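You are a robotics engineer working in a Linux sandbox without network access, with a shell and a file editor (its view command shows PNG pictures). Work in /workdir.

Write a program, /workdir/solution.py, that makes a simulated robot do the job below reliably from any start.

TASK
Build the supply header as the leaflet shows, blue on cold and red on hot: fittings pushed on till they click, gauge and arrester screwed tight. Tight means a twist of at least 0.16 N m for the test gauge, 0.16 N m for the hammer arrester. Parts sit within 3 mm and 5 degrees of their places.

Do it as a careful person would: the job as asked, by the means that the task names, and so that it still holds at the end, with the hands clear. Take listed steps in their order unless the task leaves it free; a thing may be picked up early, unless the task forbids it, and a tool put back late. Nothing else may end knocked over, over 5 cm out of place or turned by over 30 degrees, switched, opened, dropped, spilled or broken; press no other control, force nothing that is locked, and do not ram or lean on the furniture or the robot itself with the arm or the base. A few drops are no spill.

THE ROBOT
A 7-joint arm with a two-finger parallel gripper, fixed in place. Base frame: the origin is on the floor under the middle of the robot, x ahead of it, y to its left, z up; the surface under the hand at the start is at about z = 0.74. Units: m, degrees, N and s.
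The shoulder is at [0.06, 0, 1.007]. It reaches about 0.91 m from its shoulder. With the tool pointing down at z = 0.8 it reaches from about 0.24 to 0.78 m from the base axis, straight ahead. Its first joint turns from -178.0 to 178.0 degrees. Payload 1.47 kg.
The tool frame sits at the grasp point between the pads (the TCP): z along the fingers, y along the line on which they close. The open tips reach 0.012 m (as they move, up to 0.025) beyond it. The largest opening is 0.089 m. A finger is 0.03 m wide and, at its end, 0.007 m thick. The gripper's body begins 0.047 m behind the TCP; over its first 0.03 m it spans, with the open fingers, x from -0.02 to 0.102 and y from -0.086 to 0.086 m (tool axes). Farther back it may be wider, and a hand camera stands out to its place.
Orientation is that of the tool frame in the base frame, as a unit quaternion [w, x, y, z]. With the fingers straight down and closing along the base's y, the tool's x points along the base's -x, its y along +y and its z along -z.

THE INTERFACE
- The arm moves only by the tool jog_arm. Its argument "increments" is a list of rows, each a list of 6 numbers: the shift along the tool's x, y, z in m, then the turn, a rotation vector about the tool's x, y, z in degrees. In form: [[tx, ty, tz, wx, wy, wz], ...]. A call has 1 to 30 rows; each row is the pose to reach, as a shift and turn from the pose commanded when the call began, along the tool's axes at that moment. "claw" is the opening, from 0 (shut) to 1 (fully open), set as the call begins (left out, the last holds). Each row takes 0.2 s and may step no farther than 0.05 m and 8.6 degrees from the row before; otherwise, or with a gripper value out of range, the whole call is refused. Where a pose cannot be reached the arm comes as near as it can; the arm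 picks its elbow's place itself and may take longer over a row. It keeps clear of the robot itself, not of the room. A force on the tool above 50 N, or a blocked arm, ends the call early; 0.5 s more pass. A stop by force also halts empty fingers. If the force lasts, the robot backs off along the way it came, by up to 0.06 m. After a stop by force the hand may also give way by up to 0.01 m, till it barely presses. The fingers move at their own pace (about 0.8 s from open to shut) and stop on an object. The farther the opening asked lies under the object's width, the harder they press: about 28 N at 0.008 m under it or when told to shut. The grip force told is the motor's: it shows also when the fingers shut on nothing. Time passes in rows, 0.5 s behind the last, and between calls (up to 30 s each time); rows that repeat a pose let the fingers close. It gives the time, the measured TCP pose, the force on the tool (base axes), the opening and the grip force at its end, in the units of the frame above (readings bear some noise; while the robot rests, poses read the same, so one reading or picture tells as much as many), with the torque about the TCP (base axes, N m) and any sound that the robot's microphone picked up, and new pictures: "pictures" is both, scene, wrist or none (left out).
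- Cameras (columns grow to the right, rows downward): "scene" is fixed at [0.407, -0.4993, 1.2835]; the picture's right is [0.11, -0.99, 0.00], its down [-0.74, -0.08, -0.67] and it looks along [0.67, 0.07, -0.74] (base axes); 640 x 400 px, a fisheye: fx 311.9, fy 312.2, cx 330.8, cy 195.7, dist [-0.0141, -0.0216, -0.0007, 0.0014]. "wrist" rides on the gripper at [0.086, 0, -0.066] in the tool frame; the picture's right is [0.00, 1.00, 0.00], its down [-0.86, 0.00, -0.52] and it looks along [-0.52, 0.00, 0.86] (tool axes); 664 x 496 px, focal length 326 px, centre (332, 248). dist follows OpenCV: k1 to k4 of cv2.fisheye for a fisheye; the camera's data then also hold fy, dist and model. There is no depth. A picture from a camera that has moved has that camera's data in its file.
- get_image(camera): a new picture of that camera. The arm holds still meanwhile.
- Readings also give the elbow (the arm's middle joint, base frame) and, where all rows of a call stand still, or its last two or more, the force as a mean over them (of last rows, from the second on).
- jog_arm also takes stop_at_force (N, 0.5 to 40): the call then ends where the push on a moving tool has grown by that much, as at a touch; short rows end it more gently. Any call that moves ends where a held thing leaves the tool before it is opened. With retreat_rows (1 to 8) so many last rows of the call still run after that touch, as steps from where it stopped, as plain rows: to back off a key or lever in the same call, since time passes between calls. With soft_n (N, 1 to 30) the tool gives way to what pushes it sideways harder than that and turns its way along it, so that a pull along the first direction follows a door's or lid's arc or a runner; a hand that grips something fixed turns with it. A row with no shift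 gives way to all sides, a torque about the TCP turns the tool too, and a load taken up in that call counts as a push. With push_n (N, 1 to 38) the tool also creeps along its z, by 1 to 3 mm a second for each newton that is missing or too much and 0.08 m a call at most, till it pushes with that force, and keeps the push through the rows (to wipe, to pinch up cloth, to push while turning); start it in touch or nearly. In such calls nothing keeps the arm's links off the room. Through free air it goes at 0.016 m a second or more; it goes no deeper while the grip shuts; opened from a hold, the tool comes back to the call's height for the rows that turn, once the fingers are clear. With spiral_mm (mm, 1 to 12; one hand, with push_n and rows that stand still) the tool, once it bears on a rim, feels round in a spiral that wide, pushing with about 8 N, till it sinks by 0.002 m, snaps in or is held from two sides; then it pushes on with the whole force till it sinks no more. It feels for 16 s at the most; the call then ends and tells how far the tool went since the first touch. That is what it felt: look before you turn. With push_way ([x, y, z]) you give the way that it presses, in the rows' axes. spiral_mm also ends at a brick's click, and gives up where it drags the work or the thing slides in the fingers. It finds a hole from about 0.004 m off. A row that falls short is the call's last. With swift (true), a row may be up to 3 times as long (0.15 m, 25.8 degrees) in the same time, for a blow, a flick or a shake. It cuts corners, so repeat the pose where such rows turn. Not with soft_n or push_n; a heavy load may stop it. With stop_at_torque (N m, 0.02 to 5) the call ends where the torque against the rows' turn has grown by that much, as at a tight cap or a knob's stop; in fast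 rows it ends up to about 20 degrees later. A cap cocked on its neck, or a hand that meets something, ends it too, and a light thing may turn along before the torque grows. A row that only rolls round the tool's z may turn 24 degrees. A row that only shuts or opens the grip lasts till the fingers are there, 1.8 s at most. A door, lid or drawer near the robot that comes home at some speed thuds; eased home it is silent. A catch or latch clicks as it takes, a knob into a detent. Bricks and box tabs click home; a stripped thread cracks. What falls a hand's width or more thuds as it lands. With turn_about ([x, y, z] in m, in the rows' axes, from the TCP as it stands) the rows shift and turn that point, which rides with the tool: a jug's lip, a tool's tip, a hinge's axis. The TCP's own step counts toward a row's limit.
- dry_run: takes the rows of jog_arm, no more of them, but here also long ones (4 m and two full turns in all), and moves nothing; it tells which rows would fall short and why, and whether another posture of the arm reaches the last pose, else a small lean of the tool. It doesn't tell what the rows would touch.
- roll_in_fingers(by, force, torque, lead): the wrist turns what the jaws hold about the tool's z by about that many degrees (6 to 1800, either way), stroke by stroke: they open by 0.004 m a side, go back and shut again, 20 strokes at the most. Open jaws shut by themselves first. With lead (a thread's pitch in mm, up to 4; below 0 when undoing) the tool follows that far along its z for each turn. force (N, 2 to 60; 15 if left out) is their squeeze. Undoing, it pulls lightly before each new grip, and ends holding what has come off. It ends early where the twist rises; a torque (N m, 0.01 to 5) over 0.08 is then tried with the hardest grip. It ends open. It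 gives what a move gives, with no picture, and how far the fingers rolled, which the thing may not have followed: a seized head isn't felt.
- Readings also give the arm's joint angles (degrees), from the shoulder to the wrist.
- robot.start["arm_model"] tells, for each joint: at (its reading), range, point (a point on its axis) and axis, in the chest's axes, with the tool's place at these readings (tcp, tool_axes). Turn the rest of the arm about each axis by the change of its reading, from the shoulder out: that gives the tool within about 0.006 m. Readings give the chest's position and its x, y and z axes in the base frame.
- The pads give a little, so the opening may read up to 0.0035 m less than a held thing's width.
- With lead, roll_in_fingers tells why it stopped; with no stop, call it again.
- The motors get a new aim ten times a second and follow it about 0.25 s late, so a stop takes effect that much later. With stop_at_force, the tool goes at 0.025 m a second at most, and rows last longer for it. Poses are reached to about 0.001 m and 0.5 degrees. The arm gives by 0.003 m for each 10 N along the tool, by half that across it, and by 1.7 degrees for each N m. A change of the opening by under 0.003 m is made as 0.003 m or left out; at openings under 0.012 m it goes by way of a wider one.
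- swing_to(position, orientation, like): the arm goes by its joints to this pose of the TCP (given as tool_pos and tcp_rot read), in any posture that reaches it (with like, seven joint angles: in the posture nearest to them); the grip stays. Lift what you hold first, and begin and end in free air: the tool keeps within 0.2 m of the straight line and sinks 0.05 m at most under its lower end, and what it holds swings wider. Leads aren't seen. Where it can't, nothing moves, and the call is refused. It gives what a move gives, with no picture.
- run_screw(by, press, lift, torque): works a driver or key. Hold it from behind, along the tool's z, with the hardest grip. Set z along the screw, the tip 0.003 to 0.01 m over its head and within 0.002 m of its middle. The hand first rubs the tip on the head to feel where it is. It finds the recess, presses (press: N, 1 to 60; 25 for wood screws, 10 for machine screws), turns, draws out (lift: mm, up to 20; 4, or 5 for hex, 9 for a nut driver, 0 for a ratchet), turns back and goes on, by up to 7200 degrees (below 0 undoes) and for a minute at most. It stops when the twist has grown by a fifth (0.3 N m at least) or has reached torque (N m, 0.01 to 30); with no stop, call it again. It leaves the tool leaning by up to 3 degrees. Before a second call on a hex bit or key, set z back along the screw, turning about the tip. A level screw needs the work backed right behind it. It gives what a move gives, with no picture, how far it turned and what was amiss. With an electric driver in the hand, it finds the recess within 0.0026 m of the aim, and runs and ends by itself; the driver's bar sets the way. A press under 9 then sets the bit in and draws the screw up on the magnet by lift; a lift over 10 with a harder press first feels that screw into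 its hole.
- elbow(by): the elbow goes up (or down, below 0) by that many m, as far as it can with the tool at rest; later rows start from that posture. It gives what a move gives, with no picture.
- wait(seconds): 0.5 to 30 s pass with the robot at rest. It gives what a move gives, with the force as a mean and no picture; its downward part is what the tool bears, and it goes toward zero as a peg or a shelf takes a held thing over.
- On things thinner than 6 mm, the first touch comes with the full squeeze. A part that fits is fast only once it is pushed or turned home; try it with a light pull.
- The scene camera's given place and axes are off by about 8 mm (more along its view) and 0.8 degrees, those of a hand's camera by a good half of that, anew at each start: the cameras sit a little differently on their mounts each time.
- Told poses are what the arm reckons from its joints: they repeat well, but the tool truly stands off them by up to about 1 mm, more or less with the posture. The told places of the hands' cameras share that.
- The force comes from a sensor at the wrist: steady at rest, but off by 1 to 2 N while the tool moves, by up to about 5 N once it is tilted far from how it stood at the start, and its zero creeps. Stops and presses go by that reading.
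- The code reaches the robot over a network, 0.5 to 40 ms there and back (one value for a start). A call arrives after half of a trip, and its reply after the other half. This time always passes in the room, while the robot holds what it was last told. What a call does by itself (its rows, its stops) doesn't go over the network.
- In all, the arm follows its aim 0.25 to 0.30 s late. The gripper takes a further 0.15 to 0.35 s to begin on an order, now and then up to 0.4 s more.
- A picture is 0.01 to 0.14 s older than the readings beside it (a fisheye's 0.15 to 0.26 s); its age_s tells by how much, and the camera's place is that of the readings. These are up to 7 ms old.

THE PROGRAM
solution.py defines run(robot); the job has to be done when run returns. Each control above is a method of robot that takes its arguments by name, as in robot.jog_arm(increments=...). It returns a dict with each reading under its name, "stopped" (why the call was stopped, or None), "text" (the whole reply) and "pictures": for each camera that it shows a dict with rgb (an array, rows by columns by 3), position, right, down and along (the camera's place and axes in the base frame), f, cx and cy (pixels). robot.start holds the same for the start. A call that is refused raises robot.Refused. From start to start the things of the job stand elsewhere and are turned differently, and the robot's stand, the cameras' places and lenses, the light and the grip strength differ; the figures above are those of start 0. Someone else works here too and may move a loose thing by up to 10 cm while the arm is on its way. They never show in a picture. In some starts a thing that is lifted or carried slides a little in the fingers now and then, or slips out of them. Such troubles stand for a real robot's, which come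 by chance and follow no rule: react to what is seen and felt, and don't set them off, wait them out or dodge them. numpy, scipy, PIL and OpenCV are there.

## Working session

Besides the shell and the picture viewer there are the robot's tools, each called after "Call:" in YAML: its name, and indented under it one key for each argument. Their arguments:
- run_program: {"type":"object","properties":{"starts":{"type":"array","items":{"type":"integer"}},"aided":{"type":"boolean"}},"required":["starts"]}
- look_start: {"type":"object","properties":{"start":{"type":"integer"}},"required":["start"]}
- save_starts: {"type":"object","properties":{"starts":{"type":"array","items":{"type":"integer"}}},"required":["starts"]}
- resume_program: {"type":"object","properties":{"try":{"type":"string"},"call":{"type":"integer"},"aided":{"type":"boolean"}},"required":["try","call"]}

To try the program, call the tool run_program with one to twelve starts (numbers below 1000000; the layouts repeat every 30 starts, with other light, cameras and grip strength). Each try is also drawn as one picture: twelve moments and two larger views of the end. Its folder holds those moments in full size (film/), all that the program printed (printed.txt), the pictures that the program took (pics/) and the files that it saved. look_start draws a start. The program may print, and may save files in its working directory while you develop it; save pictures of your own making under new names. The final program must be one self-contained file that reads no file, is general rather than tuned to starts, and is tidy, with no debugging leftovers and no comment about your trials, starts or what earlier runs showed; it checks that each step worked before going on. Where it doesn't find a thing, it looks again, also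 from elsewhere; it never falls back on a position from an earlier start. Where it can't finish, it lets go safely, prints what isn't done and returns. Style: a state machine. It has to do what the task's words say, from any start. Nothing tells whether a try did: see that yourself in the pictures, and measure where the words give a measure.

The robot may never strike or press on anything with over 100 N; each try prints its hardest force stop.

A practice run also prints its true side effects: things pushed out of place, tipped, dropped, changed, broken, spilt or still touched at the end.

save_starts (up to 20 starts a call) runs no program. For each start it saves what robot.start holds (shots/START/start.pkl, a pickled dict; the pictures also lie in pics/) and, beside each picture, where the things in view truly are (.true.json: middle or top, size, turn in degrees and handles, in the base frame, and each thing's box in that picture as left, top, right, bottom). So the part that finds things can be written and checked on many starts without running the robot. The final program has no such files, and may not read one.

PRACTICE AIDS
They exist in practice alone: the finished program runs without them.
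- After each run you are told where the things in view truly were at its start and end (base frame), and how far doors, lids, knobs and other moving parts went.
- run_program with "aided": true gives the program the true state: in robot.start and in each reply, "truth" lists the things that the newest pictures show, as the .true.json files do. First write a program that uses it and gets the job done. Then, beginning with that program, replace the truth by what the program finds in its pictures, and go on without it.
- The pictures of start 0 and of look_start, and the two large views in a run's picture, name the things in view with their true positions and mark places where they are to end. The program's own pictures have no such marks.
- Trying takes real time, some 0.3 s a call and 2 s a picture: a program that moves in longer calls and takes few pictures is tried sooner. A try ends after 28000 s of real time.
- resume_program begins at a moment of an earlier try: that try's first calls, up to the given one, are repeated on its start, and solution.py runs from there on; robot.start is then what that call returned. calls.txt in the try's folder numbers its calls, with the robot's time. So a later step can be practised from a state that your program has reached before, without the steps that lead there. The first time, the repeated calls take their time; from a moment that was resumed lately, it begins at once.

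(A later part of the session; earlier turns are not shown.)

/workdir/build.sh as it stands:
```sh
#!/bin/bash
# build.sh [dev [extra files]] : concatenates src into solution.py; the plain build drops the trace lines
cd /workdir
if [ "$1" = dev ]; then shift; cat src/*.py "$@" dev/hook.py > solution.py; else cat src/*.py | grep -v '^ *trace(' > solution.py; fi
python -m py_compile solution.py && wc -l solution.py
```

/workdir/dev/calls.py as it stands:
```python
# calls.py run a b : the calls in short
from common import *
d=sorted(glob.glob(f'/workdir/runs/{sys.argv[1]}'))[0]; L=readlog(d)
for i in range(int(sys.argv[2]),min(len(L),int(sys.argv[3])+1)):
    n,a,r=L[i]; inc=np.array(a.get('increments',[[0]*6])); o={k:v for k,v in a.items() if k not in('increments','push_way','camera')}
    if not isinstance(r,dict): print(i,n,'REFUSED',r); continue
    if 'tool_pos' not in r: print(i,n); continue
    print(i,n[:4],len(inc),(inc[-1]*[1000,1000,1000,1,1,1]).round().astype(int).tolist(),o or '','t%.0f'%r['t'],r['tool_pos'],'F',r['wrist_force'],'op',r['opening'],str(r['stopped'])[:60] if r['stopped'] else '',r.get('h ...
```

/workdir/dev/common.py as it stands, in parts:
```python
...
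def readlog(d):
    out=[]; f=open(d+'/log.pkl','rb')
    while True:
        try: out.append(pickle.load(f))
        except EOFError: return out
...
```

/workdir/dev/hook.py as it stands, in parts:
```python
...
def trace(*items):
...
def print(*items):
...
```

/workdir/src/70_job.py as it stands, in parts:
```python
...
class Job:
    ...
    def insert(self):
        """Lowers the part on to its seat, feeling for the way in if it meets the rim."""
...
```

```bash
cd /workdir/dev; export OMP_NUM_THREADS=1 OPENBLAS_NUM_THREADS=1; python - <<'EOF'
import sys; sys.path.insert(0,'/workdir/dev')
from common import *
for d in sorted(glob.glob('/workdir/runs/038_*'))+sorted(glob.glob('/workdir/runs/021_*')):
    if not glob.glob(d+'/log.pkl'): continue
    L=readlog(d); out=[]
    for i,(n,a,r) in enumerate(L):
        if n=='roll_in_fingers' and isinstance(r,dict):
            p=L[i-1][2]['joint angles']; q=r['joint angles']
            out.append(f"{i}: j3 {p[2]:.0f}>{q[2]:.0f} j7 {p[6]:.0f}>{q[6]:.0f}")
    print(d[-12:],' | '.join(out))
L=readlog('/workdir/runs/038_start201')
for i in range(111,119): print(i,L[i][0],{k:v for k,v in L[i][1].items() if k!='increments'},L[i][2]['tool_pos'],np.round(L[i][2]['joint angles']),L[i][2].get('elbow'),L[i][2].get('fingers rolled'),L[i][2]['stopped'])
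print(L[113][2]['text'])
EOF
```

```text
038_start114 218: j3 23>-12 j7 20>158 | 219: j3 -12>10 j7 158>18 | 273: j3 6>-30 j7 4>170 | 274: j3 -30>-19 j7 170>112
038_start201 113: j3 -6>-92 j7 -5>176 | 114: j3 -92>-56 j7 176>114 | 305: j3 -16>-36 j7 -19>172 | 306: j3 -36>-20 j7 172>103
038_start204 142: j3 22>-11 j7 35>153 | 143: j3 -11>-1 j7 153>25 | 356: j3 -20>-37 j7 -36>167 | 357: j3 -37>-18 j7 167>85
038_start219 154: j3 22>-9 j7 33>156 | 155: j3 -9>12 j7 156>-30 | 185: j3 -0>-35 j7 -12>163 | 186: j3 -35>-24 j7 163>108
038_start223 164: j3 29>-11 j7 42>157 | 165: j3 -11>17 j7 157>-14 | 196: j3 4>-30 j7 -6>170 | 197: j3 -30>-17 j7 170>104
038_start236 97: j3 26>-9 j7 34>155 | 98: j3 -9>12 j7 155>-28 | 128: j3 -2>-36 j7 2>169 | 129: j3 -36>-24 j7 169>110
038_start258 111: j3 26>-9 j7 19>151 | 112: j3 -9>6 j7 151>15 | 144: j3 -4>-36 j7 -14>164 | 145: j3 -36>-23 j7 164>97
038_start273 111: j3 24>-9 j7 46>155 | 112: j3 -9>14 j7 155>-14 | 140: j3 2>-33 j7 -2>174 | 141: j3 -33>-22 j7 174>115
038_start277 90: j3 25>-9 j7 34>155 | 91: j3 -9>12 j7 155>-30 | 147: j3 4>-34 j7 -11>162 | 148: j3 -34>-22 j7 162>99
038_start283 115: j3 22>-13 j7 40>158 | 116: j3 -13>18 j7 158>-20 | 274: j3 -16>-34 j7 -15>168 | 275: j3 -34>-19 j7 168>103
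/021_start63 90: j3 25>-9 j7 46>156 | 91: j3 -9>15 j7 156>-18 | 121: j3 2>-33 j7 -2>173 | 122: j3 -33>-21 j7 173>109
/021_start66 95: j3 16>-13 j7 20>153 | 96: j3 -13>8 j7 153>-43 | 126: j3 -4>-37 j7 -7>160 | 127: j3 -37>-26 j7 160>102
/021_start73 120: j3 23>-14 j7 23>160 | 121: j3 -14>10 j7 160>24 | 153: j3 2>-30 j7 -7>170 | 154: j3 -30>-17 j7 170>104
/021_start75 91: j3 21>-11 j7 35>152 | 92: j3 -11>-84 j7 152>102 | 124: j3 9>-29 j7 6>171 | 125: j3 -29>-19 j7 171>111
/021_start80 110: j3 24>-9 j7 33>155 | 111: j3 -9>11 j7 155>-25 | 140: j3 -2>-35 j7 2>168 | 141: j3 -35>-24 j7 168>109
111 jog_arm {'stop_at_force': 5} [0.5688, 0.2598, 0.8829] [ 32.  24.  -6. 100.   3.  56.  -5.] [0.2031, 0.0829, 1.254] None None
112 jog_arm {'stop_at_force': 3} [0.5696, 0.2601, 0.874] [ 32.  24.  -6. 101.   3.  54.  -5.] [0.206, 0.084, 1.2519] None stopped in row 12: the force on the tool changed by as much as was asked; the commanded pose now lies on the row's line, as far along as the tool got
113 roll_in_fingers {'by': 1800, 'lead': np.float64(1.8), 'torque': 0.25} [0.57, 0.2601, 0.8694] [ 84.  74. -92.  95.  74.  90. 176.] [0.144, 0.2729, 1.091] 912.0 None
114 roll_in_fingers {'by': 1800, 'lead': np.float64(1.8), 'torque': 0.25} [0.5695, 0.2598, 0.8665] [ 72.  38. -56. 100.  36.  61. 114.] [0.1641, 0.182, 1.2189] 469.0 the twist at the wrist rose to the torque asked for
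115 jog_arm {'claw': 0.4606741573033708} [0.5695, 0.2598, 0.8665] [ 72.  38. -56. 100.  36.  61. 114.] [0.1641, 0.182, 1.2189] None None
116 jog_arm {} [0.568, 0.26, 0.9357] [ 74.  33. -59.  95.  30.  69. 117.] [0.1539, 0.163, 1.2381] None None
117 jog_arm {'claw': 0.0} [0.5684, 0.2595, 0.9364] [ 74.  33. -59.  95.  30.  69. 117.] [0.1541, 0.1621, 1.2379] None None
118 jog_arm {} [0.4565, 0.2027, 1.1127] [ 98. -23. -57. 104. -20.  83. 153.] [0.115, -0.0788, 1.288] None None
t: 239.9
tool_pos: [0.57, 0.2601, 0.8694]
tcp_rot: [0.003, 0.072, 0.997, 0.001]
wrist_force: [-0.3, -0.1, 0.7]
mean force: [-0.44, 0.02, 0.61]
ft_torque: [0.02, -0.04, 0.0]
opening: 0.0423
grasp_force: 0.1
joint angles: [83.6, 73.8, -92.0, 95.2, 73.9, 90.2, 176.3]
elbow: [0.144, 0.2729, 1.091]
chest position: [-0.0001, 0.0001, 1.007]
chest axes: [[1.0, 0.0, 0.0], [0.0, 1.0, 0.0], [0.0, 0.0, 1.0]]
fingers rolled: 912.0
strokes: 7
```

```bash
cd /workdir; ./build.sh dev
```

```text
1980 solution.py
```

Call:
run_program:
  starts: [120,125,140,141,142,143,145,146,147,149]

```text
start 120: the program ran to its end; ended at 1863 s after 1025 calls; force stops 0; side effects: none; picture: runs/046_start120/film.png
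truly, at the start (base frame, m): blue shut-off valve middle [0.736, -0.012, 0.751], turned 30.0 degrees; blue pipe tail middle [0.7, 0.24, 0.785], turned -90.0 degrees; brass end cap middle [0.42, 0.005, 0.754], turned -61.0 degrees; blue shut-off valve middle [0.677, 0.35, 0.751], turned -73.0 degrees; blue pipe tail middle [0.7, 0.19, 0.785], turned -90.0 degrees; brass end cap middle [0.499, 0.188, 0.754], turned -77.0 degrees; brass end cap middle [0.538, 0.355, 0.754], turned 24.0 degrees; test gauge middle [0.722, -0.093, 0.764], turned -108.0 degrees; red shut-off valve middle [0.744, -0.211, 0.751], turned -104.0 degrees; red pipe tail middle [0.7, -0.46, 0.785], turned -90.0 degrees; brass end cap middle [0.413, -0.105, 0.754], turned -75.0 degrees; red shut-off valve middle [0.594, -0.412, 0.751], turned 21.0 degrees; red pipe tail middle [0.7, -0.41, 0.785], turned -90.0 degrees; brass end cap middle [0.648, -0.524, 0.754], turned 95.0 degrees; brass end cap middle [0.747, -0.294, 0.754], turned 60.0 degrees; hammer arrester middle [0.411, -0.504, 0.754], turned 40.0 degrees
truly, at the end (base frame, m): blue shut-off valve middle [0.643, 0.005, 0.833], turned -90.0 degrees; blue pipe tail middle [0.65, -0.07, 0.884], turned -98.0 degrees; brass end cap middle [0.65, 0.005, 0.918], turned -68.0 degrees; blue shut-off valve middle [0.643, -0.07, 0.833], turned -89.0 degrees; blue pipe tail middle [0.65, 0.005, 0.884], turned -93.0 degrees; brass end cap middle [0.65, -0.07, 0.918], turned -99.0 degrees; brass end cap middle [0.57, -0.15, 0.918], turned -5.0 degrees; test gauge middle [0.65, -0.23, 0.826], turned -109.0 degrees; red shut-off valve middle [0.563, -0.15, 0.833], turned -89.0 degrees; red pipe tail middle [0.57, -0.15, 0.884], turned -74.0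 degrees; brass end cap middle [0.57, -0.075, 0.816], turned -68.0 degrees; red shut-off valve middle [0.563, -0.225, 0.833], turned -89.0 degrees; red pipe tail middle [0.57, -0.225, 0.884], turned -90.0 degrees; brass end cap middle [0.57, -0.225, 0.918], turned 97.0 degrees; brass end cap middle [0.65, -0.145, 0.816], turned 25.0 degrees; hammer arrester middle [0.57, 0.01, 0.853], turned 158.0 degrees
the header is built

start 125: the program ran to its end; ended at 1546 s after 880 calls; force stops 0; side effects: none; picture: runs/046_start125/film.png
truly, at the start (base frame, m): blue shut-off valve middle [0.53, 0.426, 0.751], turned 88.0 degrees; blue pipe tail middle [0.7, 0.49, 0.785], turned -90.0 degrees; brass end cap middle [0.848, 0.353, 0.754], turned 32.0 degrees; blue shut-off valve middle [0.559, 0.353, 0.751], turned -74.0 degrees; blue pipe tail middle [0.7, 0.44, 0.785], turned -90.0 degrees; brass end cap middle [0.469, 0.187, 0.754], turned -180.0 degrees; brass end cap middle [0.58, 0.538, 0.754], turned 93.0 degrees; test gauge middle [0.471, 0.552, 0.764], turned 96.0 degrees; red shut-off valve middle [0.721, 0.17, 0.751], turned 163.0 degrees; red pipe tail middle [0.7, -0.21, 0.785], turned -90.0 degrees; brass end cap middle [0.541, -0.051, 0.754], turned 9.0 degrees; red shut-off valve middle [0.862, -0.183, 0.751], turned 102.0 degrees; red pipe tail middle [0.7, -0.16, 0.785], turned -90.0 degrees; brass end cap middle [0.703, -0.333, 0.754], turned 152.0 degrees; brass end cap middle [0.543, -0.127, 0.754], turned 135.0 degrees; hammer arrester middle [0.44, 0.096, 0.754], turned 84.0 degrees
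truly, at the end (base frame, m): blue shut-off valve middle [0.643, 0.18, 0.833], turned -90.0 degrees; blue pipe tail middle [0.65, 0.18, 0.884], turned -113.0 degrees; brass end cap middle [0.57, 0.1, 0.918], turned -51.0 degrees; blue shut-off valve middle [0.643, 0.255, 0.833], turned -90.0 degrees; blue pipe tail middle [0.65, 0.255, 0.884], turned -100.0 degrees; brass end cap middle [0.57, 0.175, 0.816], turned 113.0 degrees; brass end cap middle [0.65, 0.255, 0.918], turned 81.0 degrees; test gauge middle [0.65, 0.02, 0.826], turned 68.0 degrees; red shut-off valve middle [0.563, 0.025, 0.833], turned -91.0 degrees; red pipe tail middle [0.57, 0.1, 0.884], turned -84.0 degrees; brass end cap middle [0.65, 0.105, 0.816], turned 36.0 degrees; red shut-off valve middle [0.563, 0.1, 0.833], turned -90.0 degrees; red pipe tail middle [0.57, 0.025, 0.884], turned -88.0 degrees; brass end cap middle [0.57, 0.025, 0.918], turned 171.0 degrees; brass end cap middle [0.65, 0.18, 0.918], turned 172.0 degrees; hammer arrester middle [0.57, 0.26, 0.853], turned -116.0 degrees
the header is built

start 140: the program ran to its end; ended at 1522 s after 842 calls; force stops 0; side effects: none; picture: runs/046_start140/film.png
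truly, at the start (base frame, m): blue shut-off valve middle [0.636, 0.411, 0.751], turned -40.0 degrees; blue pipe tail middle [0.7, 0.34, 0.785], turned -90.0 degrees; brass end cap middle [0.515, 0.18, 0.754], turned -53.0 degrees; blue shut-off valve middle [0.472, 0.308, 0.751], turned -114.0 degrees; blue pipe tail middle [0.7, 0.29, 0.785], turned -90.0 degrees; brass end cap middle [0.53, 0.429, 0.754], turned 131.0 degrees; brass end cap middle [0.537, 0.239, 0.754], turned 85.0 degrees; test gauge middle [0.693, 0.183, 0.764], turned -84.0 degrees; red shut-off valve middle [0.762, -0.149, 0.751], turned 108.0 degrees; red pipe tail middle [0.7, -0.36, 0.785], turned -90.0 degrees; brass end cap middle [0.545, -0.223, 0.754], turned -45.0 degrees; red shut-off valve middle [0.524, -0.344, 0.751], turned 19.0 degrees; red pipe tail middle [0.7, -0.31, 0.785], turned -90.0 degrees; brass end cap middle [0.481, -0.018, 0.754], turned -91.0 degrees; brass end cap middle [0.445, -0.105, 0.754], turned 103.0 degrees; hammer arrester middle [0.785, -0.022, 0.754], turned 95.0 degrees
truly, at the end (base frame, m): blue shut-off valve middle [0.643, 0.03, 0.833], turned -90.0 degrees; blue pipe tail middle [0.65, 0.03, 0.884], turned -109.0 degrees; brass end cap middle [0.57, 0.025, 0.816], turned -147.0 degrees; blue shut-off valve middle [0.643, 0.105, 0.833], turned -91.0 degrees; blue pipe tail middle [0.65, 0.105, 0.884], turned -99.0 degrees; brass end cap middle [0.57, -0.05, 0.918], turned 98.0 degrees; brass end cap middle [0.65, 0.105, 0.918], turned 83.0 degrees; test gauge middle [0.65, -0.13, 0.826], turned -101.0 degrees; red shut-off valve middle [0.563, -0.125, 0.833], turned -89.0 degrees; red pipe tail middle [0.57, -0.05, 0.884], turned -65.0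 degrees; brass end cap middle [0.57, -0.125, 0.918], turned -45.0 degrees; red shut-off valve middle [0.563, -0.05, 0.833], turned -89.0 degrees; red pipe tail middle [0.57, -0.125, 0.884], turned -76.0 degrees; brass end cap middle [0.65, -0.045, 0.816], turned -52.0 degrees; brass end cap middle [0.65, 0.03, 0.918], turned 132.0 degrees; hammer arrester middle [0.57, 0.11, 0.853], turned -180.0 degrees
the header is built

start 141: the program ran to its end; ended at 1566 s after 859 calls; force stops 0; side effects: none; picture: runs/046_start141/film.png
truly, at the start (base frame, m): blue shut-off valve middle [0.493, 0.082, 0.751], turned 3.0 degrees; blue pipe tail middle [0.7, 0.49, 0.785], turned -90.0 degrees; brass end cap middle [0.45, 0.145, 0.754], turned -6.0 degrees; blue shut-off valve middle [0.724, 0.218, 0.751], turned 134.0 degrees; blue pipe tail middle [0.7, 0.44, 0.785], turned -90.0 degrees; brass end cap middle [0.603, 0.489, 0.754], turned 30.0 degrees; brass end cap middle [0.455, 0.198, 0.754], turned 54.0 degrees; test gauge middle [0.747, 0.36, 0.764], turned -156.0 degrees; red shut-off valve middle [0.557, -0.095, 0.751], turned 174.0 degrees; red pipe tail middle [0.7, -0.21, 0.785], turned -90.0 degrees; brass end cap middle [0.614, -0.11, 0.754], turned 3.0 degrees; red shut-off valve middle [0.504, -0.258, 0.751], turned 55.0 degrees; red pipe tail middle [0.7, -0.16, 0.785], turned -90.0 degrees; brass end cap middle [0.38, -0.111, 0.754], turned 177.0 degrees; brass end cap middle [0.773, -0.251, 0.754], turned -13.0 degrees; hammer arrester middle [0.749, 0.098, 0.754], turned -46.0 degrees
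truly, at the end (base frame, m): blue shut-off valve middle [0.643, 0.18, 0.833], turned -90.0 degrees; blue pipe tail middle [0.65, 0.18, 0.884], turned -117.0 degrees; brass end cap middle [0.65, 0.105, 0.816], turned -43.0 degrees; blue shut-off valve middle [0.643, 0.255, 0.833], turned -90.0 degrees; blue pipe tail middle [0.65, 0.255, 0.884], turned -90.0 degrees; brass end cap middle [0.65, 0.255, 0.918], turned 21.0 degrees; brass end cap middle [0.57, 0.175, 0.816], turned 93.0 degrees; test gauge middle [0.65, 0.02, 0.826], turned -127.0 degrees; red shut-off valve middle [0.563, 0.025, 0.833], turned -91.0 degrees; red pipe tail middle [0.57, 0.1, 0.884], turned -83.0 degrees; brass end cap middle [0.65, 0.18, 0.918], turned 20.0 degrees; red shut-off valve middle [0.563, 0.1, 0.833], turned -89.0 degrees; red pipe tail middle [0.57, 0.025, 0.884], turned -79.0 degrees; brass end cap middle [0.57, 0.025, 0.918], turned -158.0 degrees; brass end cap middle [0.57, 0.1, 0.918], turned 26.0 degrees; hammer arrester middle [0.57, 0.26, 0.853], turned 21.0 degrees
the header is built

start 142: the program ran to its end; ended at 2051 s after 1169 calls; force stops 0; side effects: none; picture: runs/046_start142/film.png
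truly, at the start (base frame, m): blue shut-off valve middle [0.554, 0.285, 0.751], turned -7.0 degrees; blue pipe tail middle [0.7, 0.34, 0.785], turned -90.0 degrees; brass end cap middle [0.727, 0.062, 0.754], turned 92.0 degrees; blue shut-off valve middle [0.767, 0.382, 0.751], turned -71.0 degrees; blue pipe tail middle [0.7, 0.29, 0.785], turned -90.0 degrees; brass end cap middle [0.612, 0.322, 0.754], turned 121.0 degrees; brass end cap middle [0.497, 0.058, 0.754], turned 23.0 degrees; test gauge middle [0.504, 0.163, 0.764], turned -164.0 degrees; red shut-off valve middle [0.47, 0.0, 0.751], turned 90.0 degrees; red pipe tail middle [0.7, -0.36, 0.785], turned -90.0 degrees; brass end cap middle [0.783, -0.418, 0.754], turned 19.0 degrees; red shut-off valve middle [0.439, -0.128, 0.751], turned 127.0 degrees; red pipe tail middle [0.7, -0.31, 0.785], turned -90.0 degrees; brass end cap middle [0.734, -0.048, 0.754], turned 167.0 degrees; brass end cap middle [0.431, -0.264, 0.754], turned -116.0 degrees; hammer arrester middle [0.691, -0.467, 0.754], turned 27.0 degrees
truly, at the end (base frame, m): blue shut-off valve middle [0.643, 0.105, 0.833], turned -90.0 degrees; blue pipe tail middle [0.65, 0.03, 0.884], turned -117.0 degrees; brass end cap middle [0.65, 0.105, 0.918], turned 106.0 degrees; blue shut-off valve middle [0.643, 0.03, 0.833], turned -90.0 degrees; blue pipe tail middle [0.65, 0.105, 0.884], turned -105.0 degrees; brass end cap middle [0.65, 0.03, 0.918], turned 106.0 degrees; brass end cap middle [0.57, 0.025, 0.816], turned 21.0 degrees; test gauge middle [0.65, -0.13, 0.826], turned -174.0 degrees; red shut-off valve middle [0.563, -0.05, 0.833], turned -90.0 degrees; red pipe tail middle [0.57, -0.05, 0.884], turned 17.0 degrees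; brass end cap middle [0.57, -0.05, 0.918], turned 98.0 degrees; red shut-off valve middle [0.563, -0.125, 0.833], turned -90.0 degrees; red pipe tail middle [0.57, -0.125, 0.884], turned -82.0 degrees; brass end cap middle [0.65, -0.045, 0.816], turned -158.0 degrees; brass end cap middle [0.57, -0.125, 0.918], turned 22.0 degrees; hammer arrester middle [0.57, 0.11, 0.853], turned 152.0 degrees
the header is built

start 143: the program ran to its end; ended at 1882 s after 1000 calls; force stops 0; side effects: none; picture: runs/046_start143/film.png
truly, at the start (base frame, m): blue shut-off valve middle [0.625, 0.414, 0.751], turned 90.0 degrees; blue pipe tail middle [0.7, 0.34, 0.785], turned -90.0 degrees; brass end cap middle [0.74, 0.135, 0.754], turned 56.0 degrees; blue shut-off valve middle [0.447, 0.337, 0.751], turned -87.0 degrees; blue pipe tail middle [0.7, 0.29, 0.785], turned -90.0 degrees; brass end cap middle [0.49, 0.056, 0.754], turned -80.0 degrees; brass end cap middle [0.526, 0.345, 0.754], turned 140.0 degrees; test gauge middle [0.478, 0.138, 0.764], turned -79.0 degrees; red shut-off valve middle [0.81, -0.329, 0.751], turned -85.0 degrees; red pipe tail middle [0.7, -0.36, 0.785], turned -90.0 degrees; brass end cap middle [0.549, -0.289, 0.754], turned -86.0 degrees; red shut-off valve middle [0.56, -0.36, 0.751], turned -149.0 degrees; red pipe tail middle [0.7, -0.31, 0.785], turned -90.0 degrees; brass end cap middle [0.474, -0.237, 0.754], turned -160.0 degrees; brass end cap middle [0.505, -0.153, 0.754], turned 153.0 degrees; hammer arrester middle [0.477, -0.353, 0.754], turned 153.0 degrees
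truly, at the end (base frame, m): blue shut-off valve middle [0.643, 0.105, 0.833], turned -90.0 degrees; blue pipe tail middle [0.65, 0.03, 0.884], turned -121.0 degrees; brass end cap middle [0.65, 0.105, 0.918], turned 84.0 degrees; blue shut-off valve middle [0.643, 0.03, 0.833], turned -89.0 degrees; blue pipe tail middle [0.65, 0.105, 0.884], turned -101.0 degrees; brass end cap middle [0.57, 0.025, 0.816], turned 6.0 degrees; brass end cap middle [0.57, -0.05, 0.918], turned 112.0 degrees; test gauge middle [0.65, -0.13, 0.826], turned -96.0 degrees; red shut-off valve middle [0.563, -0.05, 0.833], turned -90.0 degrees; red pipe tail middle [0.57, -0.05, 0.884], turned -60.0 degrees; brass end cap middle [0.57, -0.125, 0.918], turned -72.0 degrees; red shut-off valve middle [0.563, -0.125, 0.833], turned -89.0 degrees; red pipe tail middle [0.57, -0.125, 0.884], turned -71.0 degrees; brass end cap middle [0.65, 0.03, 0.918], turned -131.0 degrees; brass end cap middle [0.65, -0.045, 0.816], turned 158.0 degrees; hammer arrester middle [0.57, 0.11, 0.853], turned -173.0 degrees
the header is built

start 145: the program ran to its end; ended at 1468 s after 794 calls; force stops 0; side effects: none; picture: runs/046_start145/film.png
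truly, at the start (base frame, m): blue shut-off valve middle [0.787, 0.144, 0.751], turned 93.0 degrees; blue pipe tail middle [0.7, 0.34, 0.785], turned -90.0 degrees; brass end cap middle [0.605, 0.276, 0.754], turned 113.0 degrees; blue shut-off valve middle [0.38, 0.19, 0.751], turned 40.0 degrees; blue pipe tail middle [0.7, 0.29, 0.785], turned -90.0 degrees; brass end cap middle [0.626, 0.465, 0.754], turned 133.0 degrees; brass end cap middle [0.605, 0.351, 0.754], turned 160.0 degrees; test gauge middle [0.517, 0.348, 0.764], turned 159.0 degrees; red shut-off valve middle [0.789, -0.169, 0.751], turned 122.0 degrees; red pipe tail middle [0.7, -0.36, 0.785], turned -90.0 degrees; brass end cap middle [0.484, 0.073, 0.754], turned 40.0 degrees; red shut-off valve middle [0.589, -0.425, 0.751], turned -145.0 degrees; red pipe tail middle [0.7, -0.31, 0.785], turned -90.0 degrees; brass end cap middle [0.479, -0.332, 0.754], turned -47.0 degrees; brass end cap middle [0.795, -0.271, 0.754], turned 121.0 degrees; hammer arrester middle [0.582, -0.26, 0.754], turned -96.0 degrees
truly, at the end (base frame, m): blue shut-off valve middle [0.643, 0.105, 0.833], turned -89.0 degrees; blue pipe tail middle [0.65, 0.03, 0.884], turned -105.0 degrees; brass end cap middle [0.57, 0.025, 0.816], turned 149.0 degrees; blue shut-off valve middle [0.643, 0.03, 0.833], turned -89.0 degrees; blue pipe tail middle [0.65, 0.105, 0.884], turned -96.0 degrees; brass end cap middle [0.57, -0.05, 0.918], turned 90.0 degrees; brass end cap middle [0.65, 0.105, 0.918], turned 151.0 degrees; test gauge middle [0.65, -0.13, 0.826], turned 135.0 degrees; red shut-off valve middle [0.563, -0.125, 0.833], turned -89.0 degrees; red pipe tail middle [0.57, -0.05, 0.884], turned -66.0 degrees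; brass end cap middle [0.65, -0.045, 0.816], turned 69.0 degrees; red shut-off valve middle [0.563, -0.05, 0.833], turned -89.0 degrees; red pipe tail middle [0.57, -0.125, 0.884], turned -79.0 degrees; brass end cap middle [0.57, -0.125, 0.918], turned -31.0 degrees; brass end cap middle [0.65, 0.03, 0.918], turned 142.0 degrees; hammer arrester middle [0.57, 0.11, 0.853], turned -38.0 degrees
the header is built

start 146: the program ran to its end; ended at 1856 s after 1032 calls; force stops 0; side effects: none; picture: runs/046_start146/film.png
truly, at the start (base frame, m): blue shut-off valve middle [0.85, 0.329, 0.751], turned -108.0 degrees; blue pipe tail middle [0.7, 0.34, 0.785], turned -90.0 degrees; brass end cap middle [0.773, 0.173, 0.754], turned 108.0 degrees; blue shut-off valve middle [0.472, 0.075, 0.751], turned -135.0 degrees; blue pipe tail middle [0.7, 0.29, 0.785], turned -90.0 degrees; brass end cap middle [0.487, 0.22, 0.754], turned 80.0 degrees; brass end cap middle [0.511, 0.438, 0.754], turned 142.0 degrees; test gauge middle [0.736, 0.088, 0.764], turned 43.0 degrees; red shut-off valve middle [0.598, -0.283, 0.751], turned 71.0 degrees; red pipe tail middle [0.7, -0.36, 0.785], turned -90.0 degrees; brass end cap middle [0.745, -0.154, 0.754], turned 14.0 degrees; red shut-off valve middle [0.504, -0.258, 0.751], turned -143.0 degrees; red pipe tail middle [0.7, -0.31, 0.785], turned -90.0 degrees; brass end cap middle [0.39, -0.252, 0.754], turned -15.0 degrees; brass end cap middle [0.539, -0.432, 0.754], turned 141.0 degrees; hammer arrester middle [0.471, -0.079, 0.754], turned 177.0 degrees
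truly, at the end (base frame, m): blue shut-off valve middle [0.643, 0.03, 0.833], turned -90.0 degrees; blue pipe tail middle [0.65, 0.03, 0.884], turned -116.0 degrees; brass end cap middle [0.65, 0.105, 0.918], turned 118.0 degrees; blue shut-off valve middle [0.643, 0.105, 0.833], turned -90.0 degrees; blue pipe tail middle [0.65, 0.105, 0.884], turned -98.0 degrees; brass end cap middle [0.57, 0.025, 0.816], turned 59.0 degrees; brass end cap middle [0.57, -0.05, 0.918], turned 114.0 degrees; test gauge middle [0.65, -0.13, 0.826], turned 71.0 degrees; red shut-off valve middle [0.563, -0.05, 0.833], turned -90.0 degrees; red pipe tail middle [0.57, -0.05, 0.884], turned -62.0 degrees; brass end cap middle [0.65, -0.045, 0.816], turned -23.0 degrees; red shut-off valve middle [0.563, -0.125, 0.833], turned -90.0 degrees; red pipe tail middle [0.57, -0.125, 0.884], turned -73.0 degrees; brass end cap middle [0.65, 0.03, 0.918], turned 21.0 degrees; brass end cap middle [0.57, -0.125, 0.918], turned 164.0 degrees; hammer arrester middle [0.57, 0.11, 0.853], turned -119.0 degrees
the header is built

start 147: the program ran to its end; ended at 1965 s after 1106 calls; force stops 0; side effects: none; picture: runs/046_start147/film.png
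truly, at the start (base frame, m): blue shut-off valve middle [0.75, 0.136, 0.751], turned 17.0 degrees; blue pipe tail middle [0.7, 0.34, 0.785], turned -90.0 degrees; brass end cap middle [0.661, 0.182, 0.754], turned 136.0 degrees; blue shut-off valve middle [0.496, 0.293, 0.751], turned -48.0 degrees; blue pipe tail middle [0.7, 0.29, 0.785], turned -90.0 degrees; brass end cap middle [0.484, 0.197, 0.754], turned -108.0 degrees; brass end cap middle [0.438, 0.103, 0.754], turned 42.0 degrees; test gauge middle [0.559, 0.198, 0.764], turned -113.0 degrees; red shut-off valve middle [0.786, -0.346, 0.751], turned -126.0 degrees; red pipe tail middle [0.7, -0.36, 0.785], turned -90.0 degrees; brass end cap middle [0.73, 0.011, 0.754], turned 127.0 degrees; red shut-off valve middle [0.824, -0.22, 0.751], turned 56.0 degrees; red pipe tail middle [0.7, -0.31, 0.785], turned -90.0 degrees; brass end cap middle [0.759, -0.039, 0.754], turned 13.0 degrees; brass end cap middle [0.533, -0.238, 0.754], turned -136.0 degrees; hammer arrester middle [0.576, -0.43, 0.754], turned 41.0 degrees
truly, at the end (base frame, m): blue shut-off valve middle [0.643, 0.105, 0.833], turned -90.0 degrees; blue pipe tail middle [0.65, 0.03, 0.884], turned -120.0 degrees; brass end cap middle [0.65, 0.105, 0.918], turned 114.0 degrees; blue shut-off valve middle [0.643, 0.03, 0.833], turned -90.0 degrees; blue pipe tail middle [0.65, 0.105, 0.884], turned -105.0 degrees; brass end cap middle [0.57, -0.05, 0.918], turned -131.0 degrees; brass end cap middle [0.57, 0.025, 0.816], turned 10.0 degrees; test gauge middle [0.65, -0.13, 0.826], turned -129.0 degrees; red shut-off valve middle [0.563, -0.05, 0.833], turned -90.0 degrees; red pipe tail middle [0.57, -0.05, 0.884], turned -70.0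 degrees; brass end cap middle [0.65, -0.045, 0.816], turned 123.0 degrees; red shut-off valve middle [0.563, -0.125, 0.833], turned -90.0 degrees; red pipe tail middle [0.57, -0.125, 0.884], turned -85.0 degrees; brass end cap middle [0.65, 0.03, 0.918], turned 22.0 degrees; brass end cap middle [0.57, -0.125, 0.918], turned -128.0 degrees; hammer arrester middle [0.57, 0.11, 0.853], turned 174.0 degrees
the header is built

start 149: the program ran to its end; ended at 1535 s after 865 calls; force stops 0; side effects: none; picture: runs/046_start149/film.png
truly, at the start (base frame, m): blue shut-off valve middle [0.469, 0.296, 0.751], turned 40.0 degrees; blue pipe tail middle [0.7, 0.44, 0.785], turned -90.0 degrees; brass end cap middle [0.711, 0.165, 0.754], turned -167.0 degrees; blue shut-off valve middle [0.485, 0.17, 0.751], turned 148.0 degrees; blue pipe tail middle [0.7, 0.39, 0.785], turned -90.0 degrees; brass end cap middle [0.781, 0.165, 0.754], turned -148.0 degrees; brass end cap middle [0.769, 0.227, 0.754], turned 143.0 degrees; test gauge middle [0.63, 0.319, 0.764], turned 103.0 degrees; red shut-off valve middle [0.493, -0.011, 0.751], turned 14.0 degrees; red pipe tail middle [0.7, -0.26, 0.785], turned -90.0 degrees; brass end cap middle [0.62, -0.149, 0.754], turned -87.0 degrees; red shut-off valve middle [0.76, -0.097, 0.751], turned -160.0 degrees; red pipe tail middle [0.7, -0.21, 0.785], turned -90.0 degrees; brass end cap middle [0.502, -0.197, 0.754], turned -10.0 degrees; brass end cap middle [0.72, -0.009, 0.754], turned -86.0 degrees; hammer arrester middle [0.772, 0.076, 0.754], turned 149.0 degrees
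truly, at the end (base frame, m): blue shut-off valve middle [0.643, 0.13, 0.833], turned -90.0 degrees; blue pipe tail middle [0.65, 0.13, 0.884], turned -117.0 degrees; brass end cap middle [0.57, 0.05, 0.918], turned -176.0 degrees; blue shut-off valve middle [0.643, 0.205, 0.833], turned -90.0 degrees; blue pipe tail middle [0.65, 0.205, 0.884], turned -113.0 degrees; brass end cap middle [0.57, 0.125, 0.816], turned -150.0 degrees; brass end cap middle [0.65, 0.205, 0.918], turned 109.0 degrees; test gauge middle [0.65, -0.03, 0.826], turned 98.0 degrees; red shut-off valve middle [0.563, -0.025, 0.833], turned -90.0 degrees; red pipe tail middle [0.57, 0.05, 0.884], turned -76.0 degrees; brass end cap middle [0.65, 0.13, 0.918], turned -67.0 degrees; red shut-off valve middle [0.563, 0.05, 0.833], turned -89.0 degrees; red pipe tail middle [0.57, -0.025, 0.884], turned -61.0 degrees; brass end cap middle [0.57, -0.025, 0.918], turned 6.0 degrees; brass end cap middle [0.65, 0.055, 0.816], turned -80.0 degrees; hammer arrester middle [0.57, 0.21, 0.853], turned -20.0 degrees
the header is built
```

```bash
cd /workdir; ./build.sh; cp solution.py tmp/solution_final_d.py; rm -rf tmp/src_final_d; cp -r src tmp/src_final_d; for d in runs/046_*; do echo "== $d elbow calls: $(grep -c '] elbow' $d/trace.txt)"; grep '##' $d/trace.txt | grep -v ' is on$\|found 16\|is built' | cut -c1-110; done; grep -h '] elbow' runs/046_*/trace.txt | cut -d' ' -f3- | tr '\n' ';' | cut -c1-900; awk 'length>120' solution.py | wc -l; grep -c trace solution.py
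```

```text
1878 solution.py
== runs/046_start120 elbow calls: 2
[311] ## the part has left the fingers
[585] ## the part has left the fingers
== runs/046_start125 elbow calls: 1
== runs/046_start140 elbow calls: 0
== runs/046_start141 elbow calls: 1
== runs/046_start142 elbow calls: 1
[101] ## the part has left the fingers
[156] ## the hammer arrester sits askew in the fingers
[834] ## the part has left the fingers
[1017] ## the part has left the fingers
== runs/046_start143 elbow calls: 3
[259] ## the part has left the fingers
[408] ## stopped in row 2: the force on the tool changed by as much as was asked; the commanded pose now lies 
[584] ## the red valve is not as it was
[595] ## the jaws didn't close squarely on the red valve
== runs/046_start145 elbow calls: 0
== runs/046_start146 elbow calls: 0
[56] ## the part has left the fingers
[383] ## stopped in row 2: the held thing left the tool; the commanded pose is now the measured one
[510] ## the part has left the fingers
== runs/046_start147 elbow calls: 1
[483] ## the part has left the fingers
[674] ## the part has left the fingers
[963] ## the part has left the fingers
== runs/046_start149 elbow calls: 2
14.0mm 24.70;14.0mm -19.60;86.5mm -50.00;13.7mm -22.30;23.0mm 22.70;12.4mm -23.00;16.0mm -15.60;16.3mm 30.70;69.0mm 26.00;41.3mm -22.30;22.4mm -17.90;
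0
0
```

```bash
cd /workdir/dev; export OMP_NUM_THREADS=1 OPENBLAS_NUM_THREADS=1; awk -F'[][]' '$2>=392 && $2<=470' ../runs/046_start143/trace.txt | cut -c1-150 | head -24; python calls.py 046_start143 404 424 | cut -c1-190; echo; awk -F'[][]' '$2>=580 && $2<=600' ../runs/046_start143/trace.txt | cut -c1-150; python calls.py 046_start143 589 596 | cut -c1-170; n=$(grep '86.5mm' ../runs/046_start125/trace.txt | sed 's/^.\([0-9]*\).*/\1/'); python calls.py 046_start125 $((n-2)) $((n+3)) j | cut -c1-200
```

```text
[398] confirm 0.78 0.69
[398] see blue valve [0.6, -1.2, 0.0, 0.0, -0.0, 1.2] mount 12.0mm
[403] grip 39.7mm 40.0mm 0.65 [-0.6, -0.2, 0.7]
[408] ## stopped in row 2: the force on the tool changed by as much as was asked; the commanded pose now lies on the row's line, as far along as the t
[411] fits 19.5mm [-0.3, 1.4, 0.5, 0.0, -0.3, -0.0]
[411] fits 0.44 [-6.0, 0.4, 39.2, 0.0, 2.4, 0.1]
[419] fits 0.52 [-0.4, -0.0, 1.0, 0.0, 0.1, 1.1]
[423] down [0.3, 0.4, 1.9] [-0.5, 0.1, 0.9]
[458] free [-0.1, -0.5, -0.3, -0.3, -0.2, 3.0] [0.4, 0.4, 0.8] 0.32
[458] inspect blue valve [0.4, 0.4, 0.8] 0.0mm 4 ('blue valve', array([0.3899, 0.3685, 0.7711]), 0)
[458] around []
[466] confirm 0.72 0.62
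[466] see blue valve [0.5, -0.4, 0.0, -0.0, -0.0, 0.0] mount 12.0mm
404 jog_ 4 [0, 0, -25, 0, 0, 0]  t873 [0.3949, 0.3717, 0.806] F [-0.7, -0.4, -0.6] op 0.0397   
405 jog_ 23 [-252, 158, -146, 0, 1, 135]  t878 [0.6105, 0.1653, 0.9512] F [-0.7, -0.2, -0.5] op 0.0403   
406 jog_ 10 [96, 99, -68, 0, 0, 59]  t881 [0.6422, 0.0305, 1.018] F [-0.7, 0.2, -0.5] op 0.0403   
407 jog_ 2 [0, -6, 65, 0, 0, 0]  t882 [0.6481, 0.0312, 0.9539] F [-0.8, 0.1, 0.7] op 0.0403   
408 jog_ 2 [1, 5, 65, 0, 0, 0] {'stop_at_force': 12} t885 [0.6448, 0.0316, 0.9038] F [-0.7, 0.2, -0.3] op 0.0403 stopped in row 2: the force on the tool changed by as much a  
409 wait 1 [0, 0, 0, 0, 0, 0] {'seconds': 2} t887 [0.6443, 0.0308, 0.9039] F [-0.5, 0.5, 0.9] op 0.0403   
410 jog_ 4 [0, 0, -15, 0, 0, 0]  t889 [0.644, 0.0304, 0.9191] F [-0.6, -0.2, -0.5] op 0.0403   
411 get_image
412 jog_ 3 [0, 0, -80, 0, 0, 0]  t891 [0.6438, 0.0303, 0.9992] F [-0.6, 0.2, -0.7] op 0.0403   
413 jog_ 23 [-325, 219, 65, -3, -1, -137]  t896 [0.4259, 0.3563, 0.9348] F [-0.7, -0.1, -0.5] op 0.04   
414 jog_ 2 [-5, -31, 7, 0, 0, -12]  t897 [0.3993, 0.3731, 0.9283] F [-0.9, -0.1, -0.5] op 0.04   
415 jog_ 1 [3, 0, 27, 0, 0, 0]  t898 [0.4004, 0.3747, 0.9004] F [-0.6, 0.1, -0.4] op 0.04   
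416 jog_ 2 [0, -1, 53, 0, 0, 0] {'stop_at_force': 12} t900 [0.3986, 0.373, 0.8485] F [-0.7, -0.1, -0.5] op 0.04   
417 jog_ 1 [0, 0, 1, 0, 0, 0]  t901 [0.3994, 0.3741, 0.8484] F [-0.9, 0.1, -0.3] op 0.04   
418 jog_ 1 [-1, 0, 1, 0, 0, 0]  t902 [0.3982, 0.3727, 0.8473] F [-0.7, 0.0, -0.4] op 0.04   
419 get_image
420 jog_ 1 [1, 0, -2, 0, 0, -1]  t903 [0.3995, 0.3739, 0.8487] F [-0.8, 0.1, -0.5] op 0.04   
421 jog_ 1 [0, 0, 0, 0, 0, 0]  t904 [0.3994, 0.3739, 0.8487] F [-0.7, 0.0, -0.6] op 0.04   
422 jog_ 7 [1, 0, 20, 0, 0, 0] {'stop_at_force': 5} t906 [0.3994, 0.3741, 0.8287] F [-0.8, 0.1, -0.5] op 0.04   
423 jog_ 21 [1, 0, 20, 0, 0, 0] {'stop_at_force': 3} t908 [0.3995, 0.3741, 0.8227] F [-0.5, 0.1, 0.9] op 0.04 stopped in row 10: the force on the tool changed by as much   
424 jog_ 1 [0, 0, 0, 0, 0, 0] {'claw': 0.5876404494382023} t910 [0.3994, 0.3741, 0.8227] F [-0.6, 0.0, 0.5] op 0.0525   

[584] confirm 0.75 0.95
[584] see red valve [0.5, 0.3, 0.3, 0.4, 0.0, -0.7] shift 12.0mm
[584] ## the red valve is not as it was
[590] confirm 0.71 0.94
[590] see red valve [0.2, -0.1, 0.1, 0.1, -0.0, -0.2] shift 27.0mm
[595] grip 21.5mm 62.0mm 34.76 [-2.0, 1.4, 13.1]
[595] ## the jaws didn't close squarely on the red valve
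589 jog_ 1 [0, 0, 0, 0, 0, 0] {'claw': 1.0} t1203 [0.7828, -0.2928, 0.8299] F [-0.9, -0.4, 0.5] op 0.0887   
590 get_image
591 jog_ 1 [1, 0, 0, 0, 0, 0]  t1204 [0.7838, -0.2933, 0.8312] F [-0.7, -0.4, 0.8] op 0.0887   
592 jog_ 18 [-1, 1, 70, 0, 0, 0] {'stop_at_force': 7} t1208 [0.8049, -0.3256, 0.7725] F [-0.9, -0.1, 0.6] op 0.0887   
593 jog_ 1 [0, -1, 0, 0, 0, 0]  t1209 [0.806, -0.3246, 0.7723] F [-0.1, -0.7, 0.9] op 0.0887   
594 jog_ 1 [0, 1, 0, 0, 0, 0]  t1210 [0.8052, -0.325, 0.7724] F [-0.9, -0.6, 0.8] op 0.0887   
595 jog_ 1 [0, 0, 0, 0, 0, 0] {'claw': 0.0} t1212 [0.8094, -0.3241, 0.7866] F [-2.0, 1.4, 13.1] op 0.0215   
596 wait 1 [0, 0, 0, 0, 0, 0] {'seconds': 2} t1215 [0.8094, -0.3242, 0.7866] F [-2.0, 1.5, 13.1] op 0.0215   
532 jog_ 6 [141, -1, -142, 0, 0, 0]  t1004 [0.8539, -0.183, 0.9984] F [0.0, 0.7, -1.9] op 0.0408   [-16, 48, -1, 60, 36, 37, -51]
533 jog_ 21 [-341, -5, -175, -73, 0, 73]  t1009 [0.4967, -0.2549, 0.8802] F [0.4, 0.7, -1.9] op 0.0408   [60, 47, -80, 133, 5, 27, 76]
534 elbo 1 [0, 0, 0, 0, 0, 0] {'by': 0.08654560246893084} t1011 [0.4966, -0.2547, 0.8799] F [0.1, 0.3, -1.6] op 0.0408   [31, 15, -50, 129, -53, 41, 116]
535 jog_ 1 [-17, -1, 19, 0, 0, 0]  t1012 [0.4985, -0.2553, 0.8547] F [0.4, 0.1, -1.4] op 0.0408   [30, 20, -49, 129, -52, 37, 118]
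536 jog_ 2 [-39, 2, 38, 0, 0, 0] {'stop_at_force': 12} t1014 [0.4961, -0.2551, 0.8] F [0.2, 0.5, -2.1] op 0.0408   [26, 29, -46, 129, -54, 30, 125]
537 jog_ 1 [0, 0, -1, 0, 0, 0]  t1015 [0.496, -0.2547, 0.8003] F [0.0, 0.2, -2.2] op 0.0408   [26, 28, -46, 129, -53, 30, 124]
```

```bash
cd /workdir; cmp solution.py tmp/solution_final_d.py && echo same; wc solution.py; grep -c "trace(" solution.py
```

```text
same
 1878 11627 96394 solution.py
0
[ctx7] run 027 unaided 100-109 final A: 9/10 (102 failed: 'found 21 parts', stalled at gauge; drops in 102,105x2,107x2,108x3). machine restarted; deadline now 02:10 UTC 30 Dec
```

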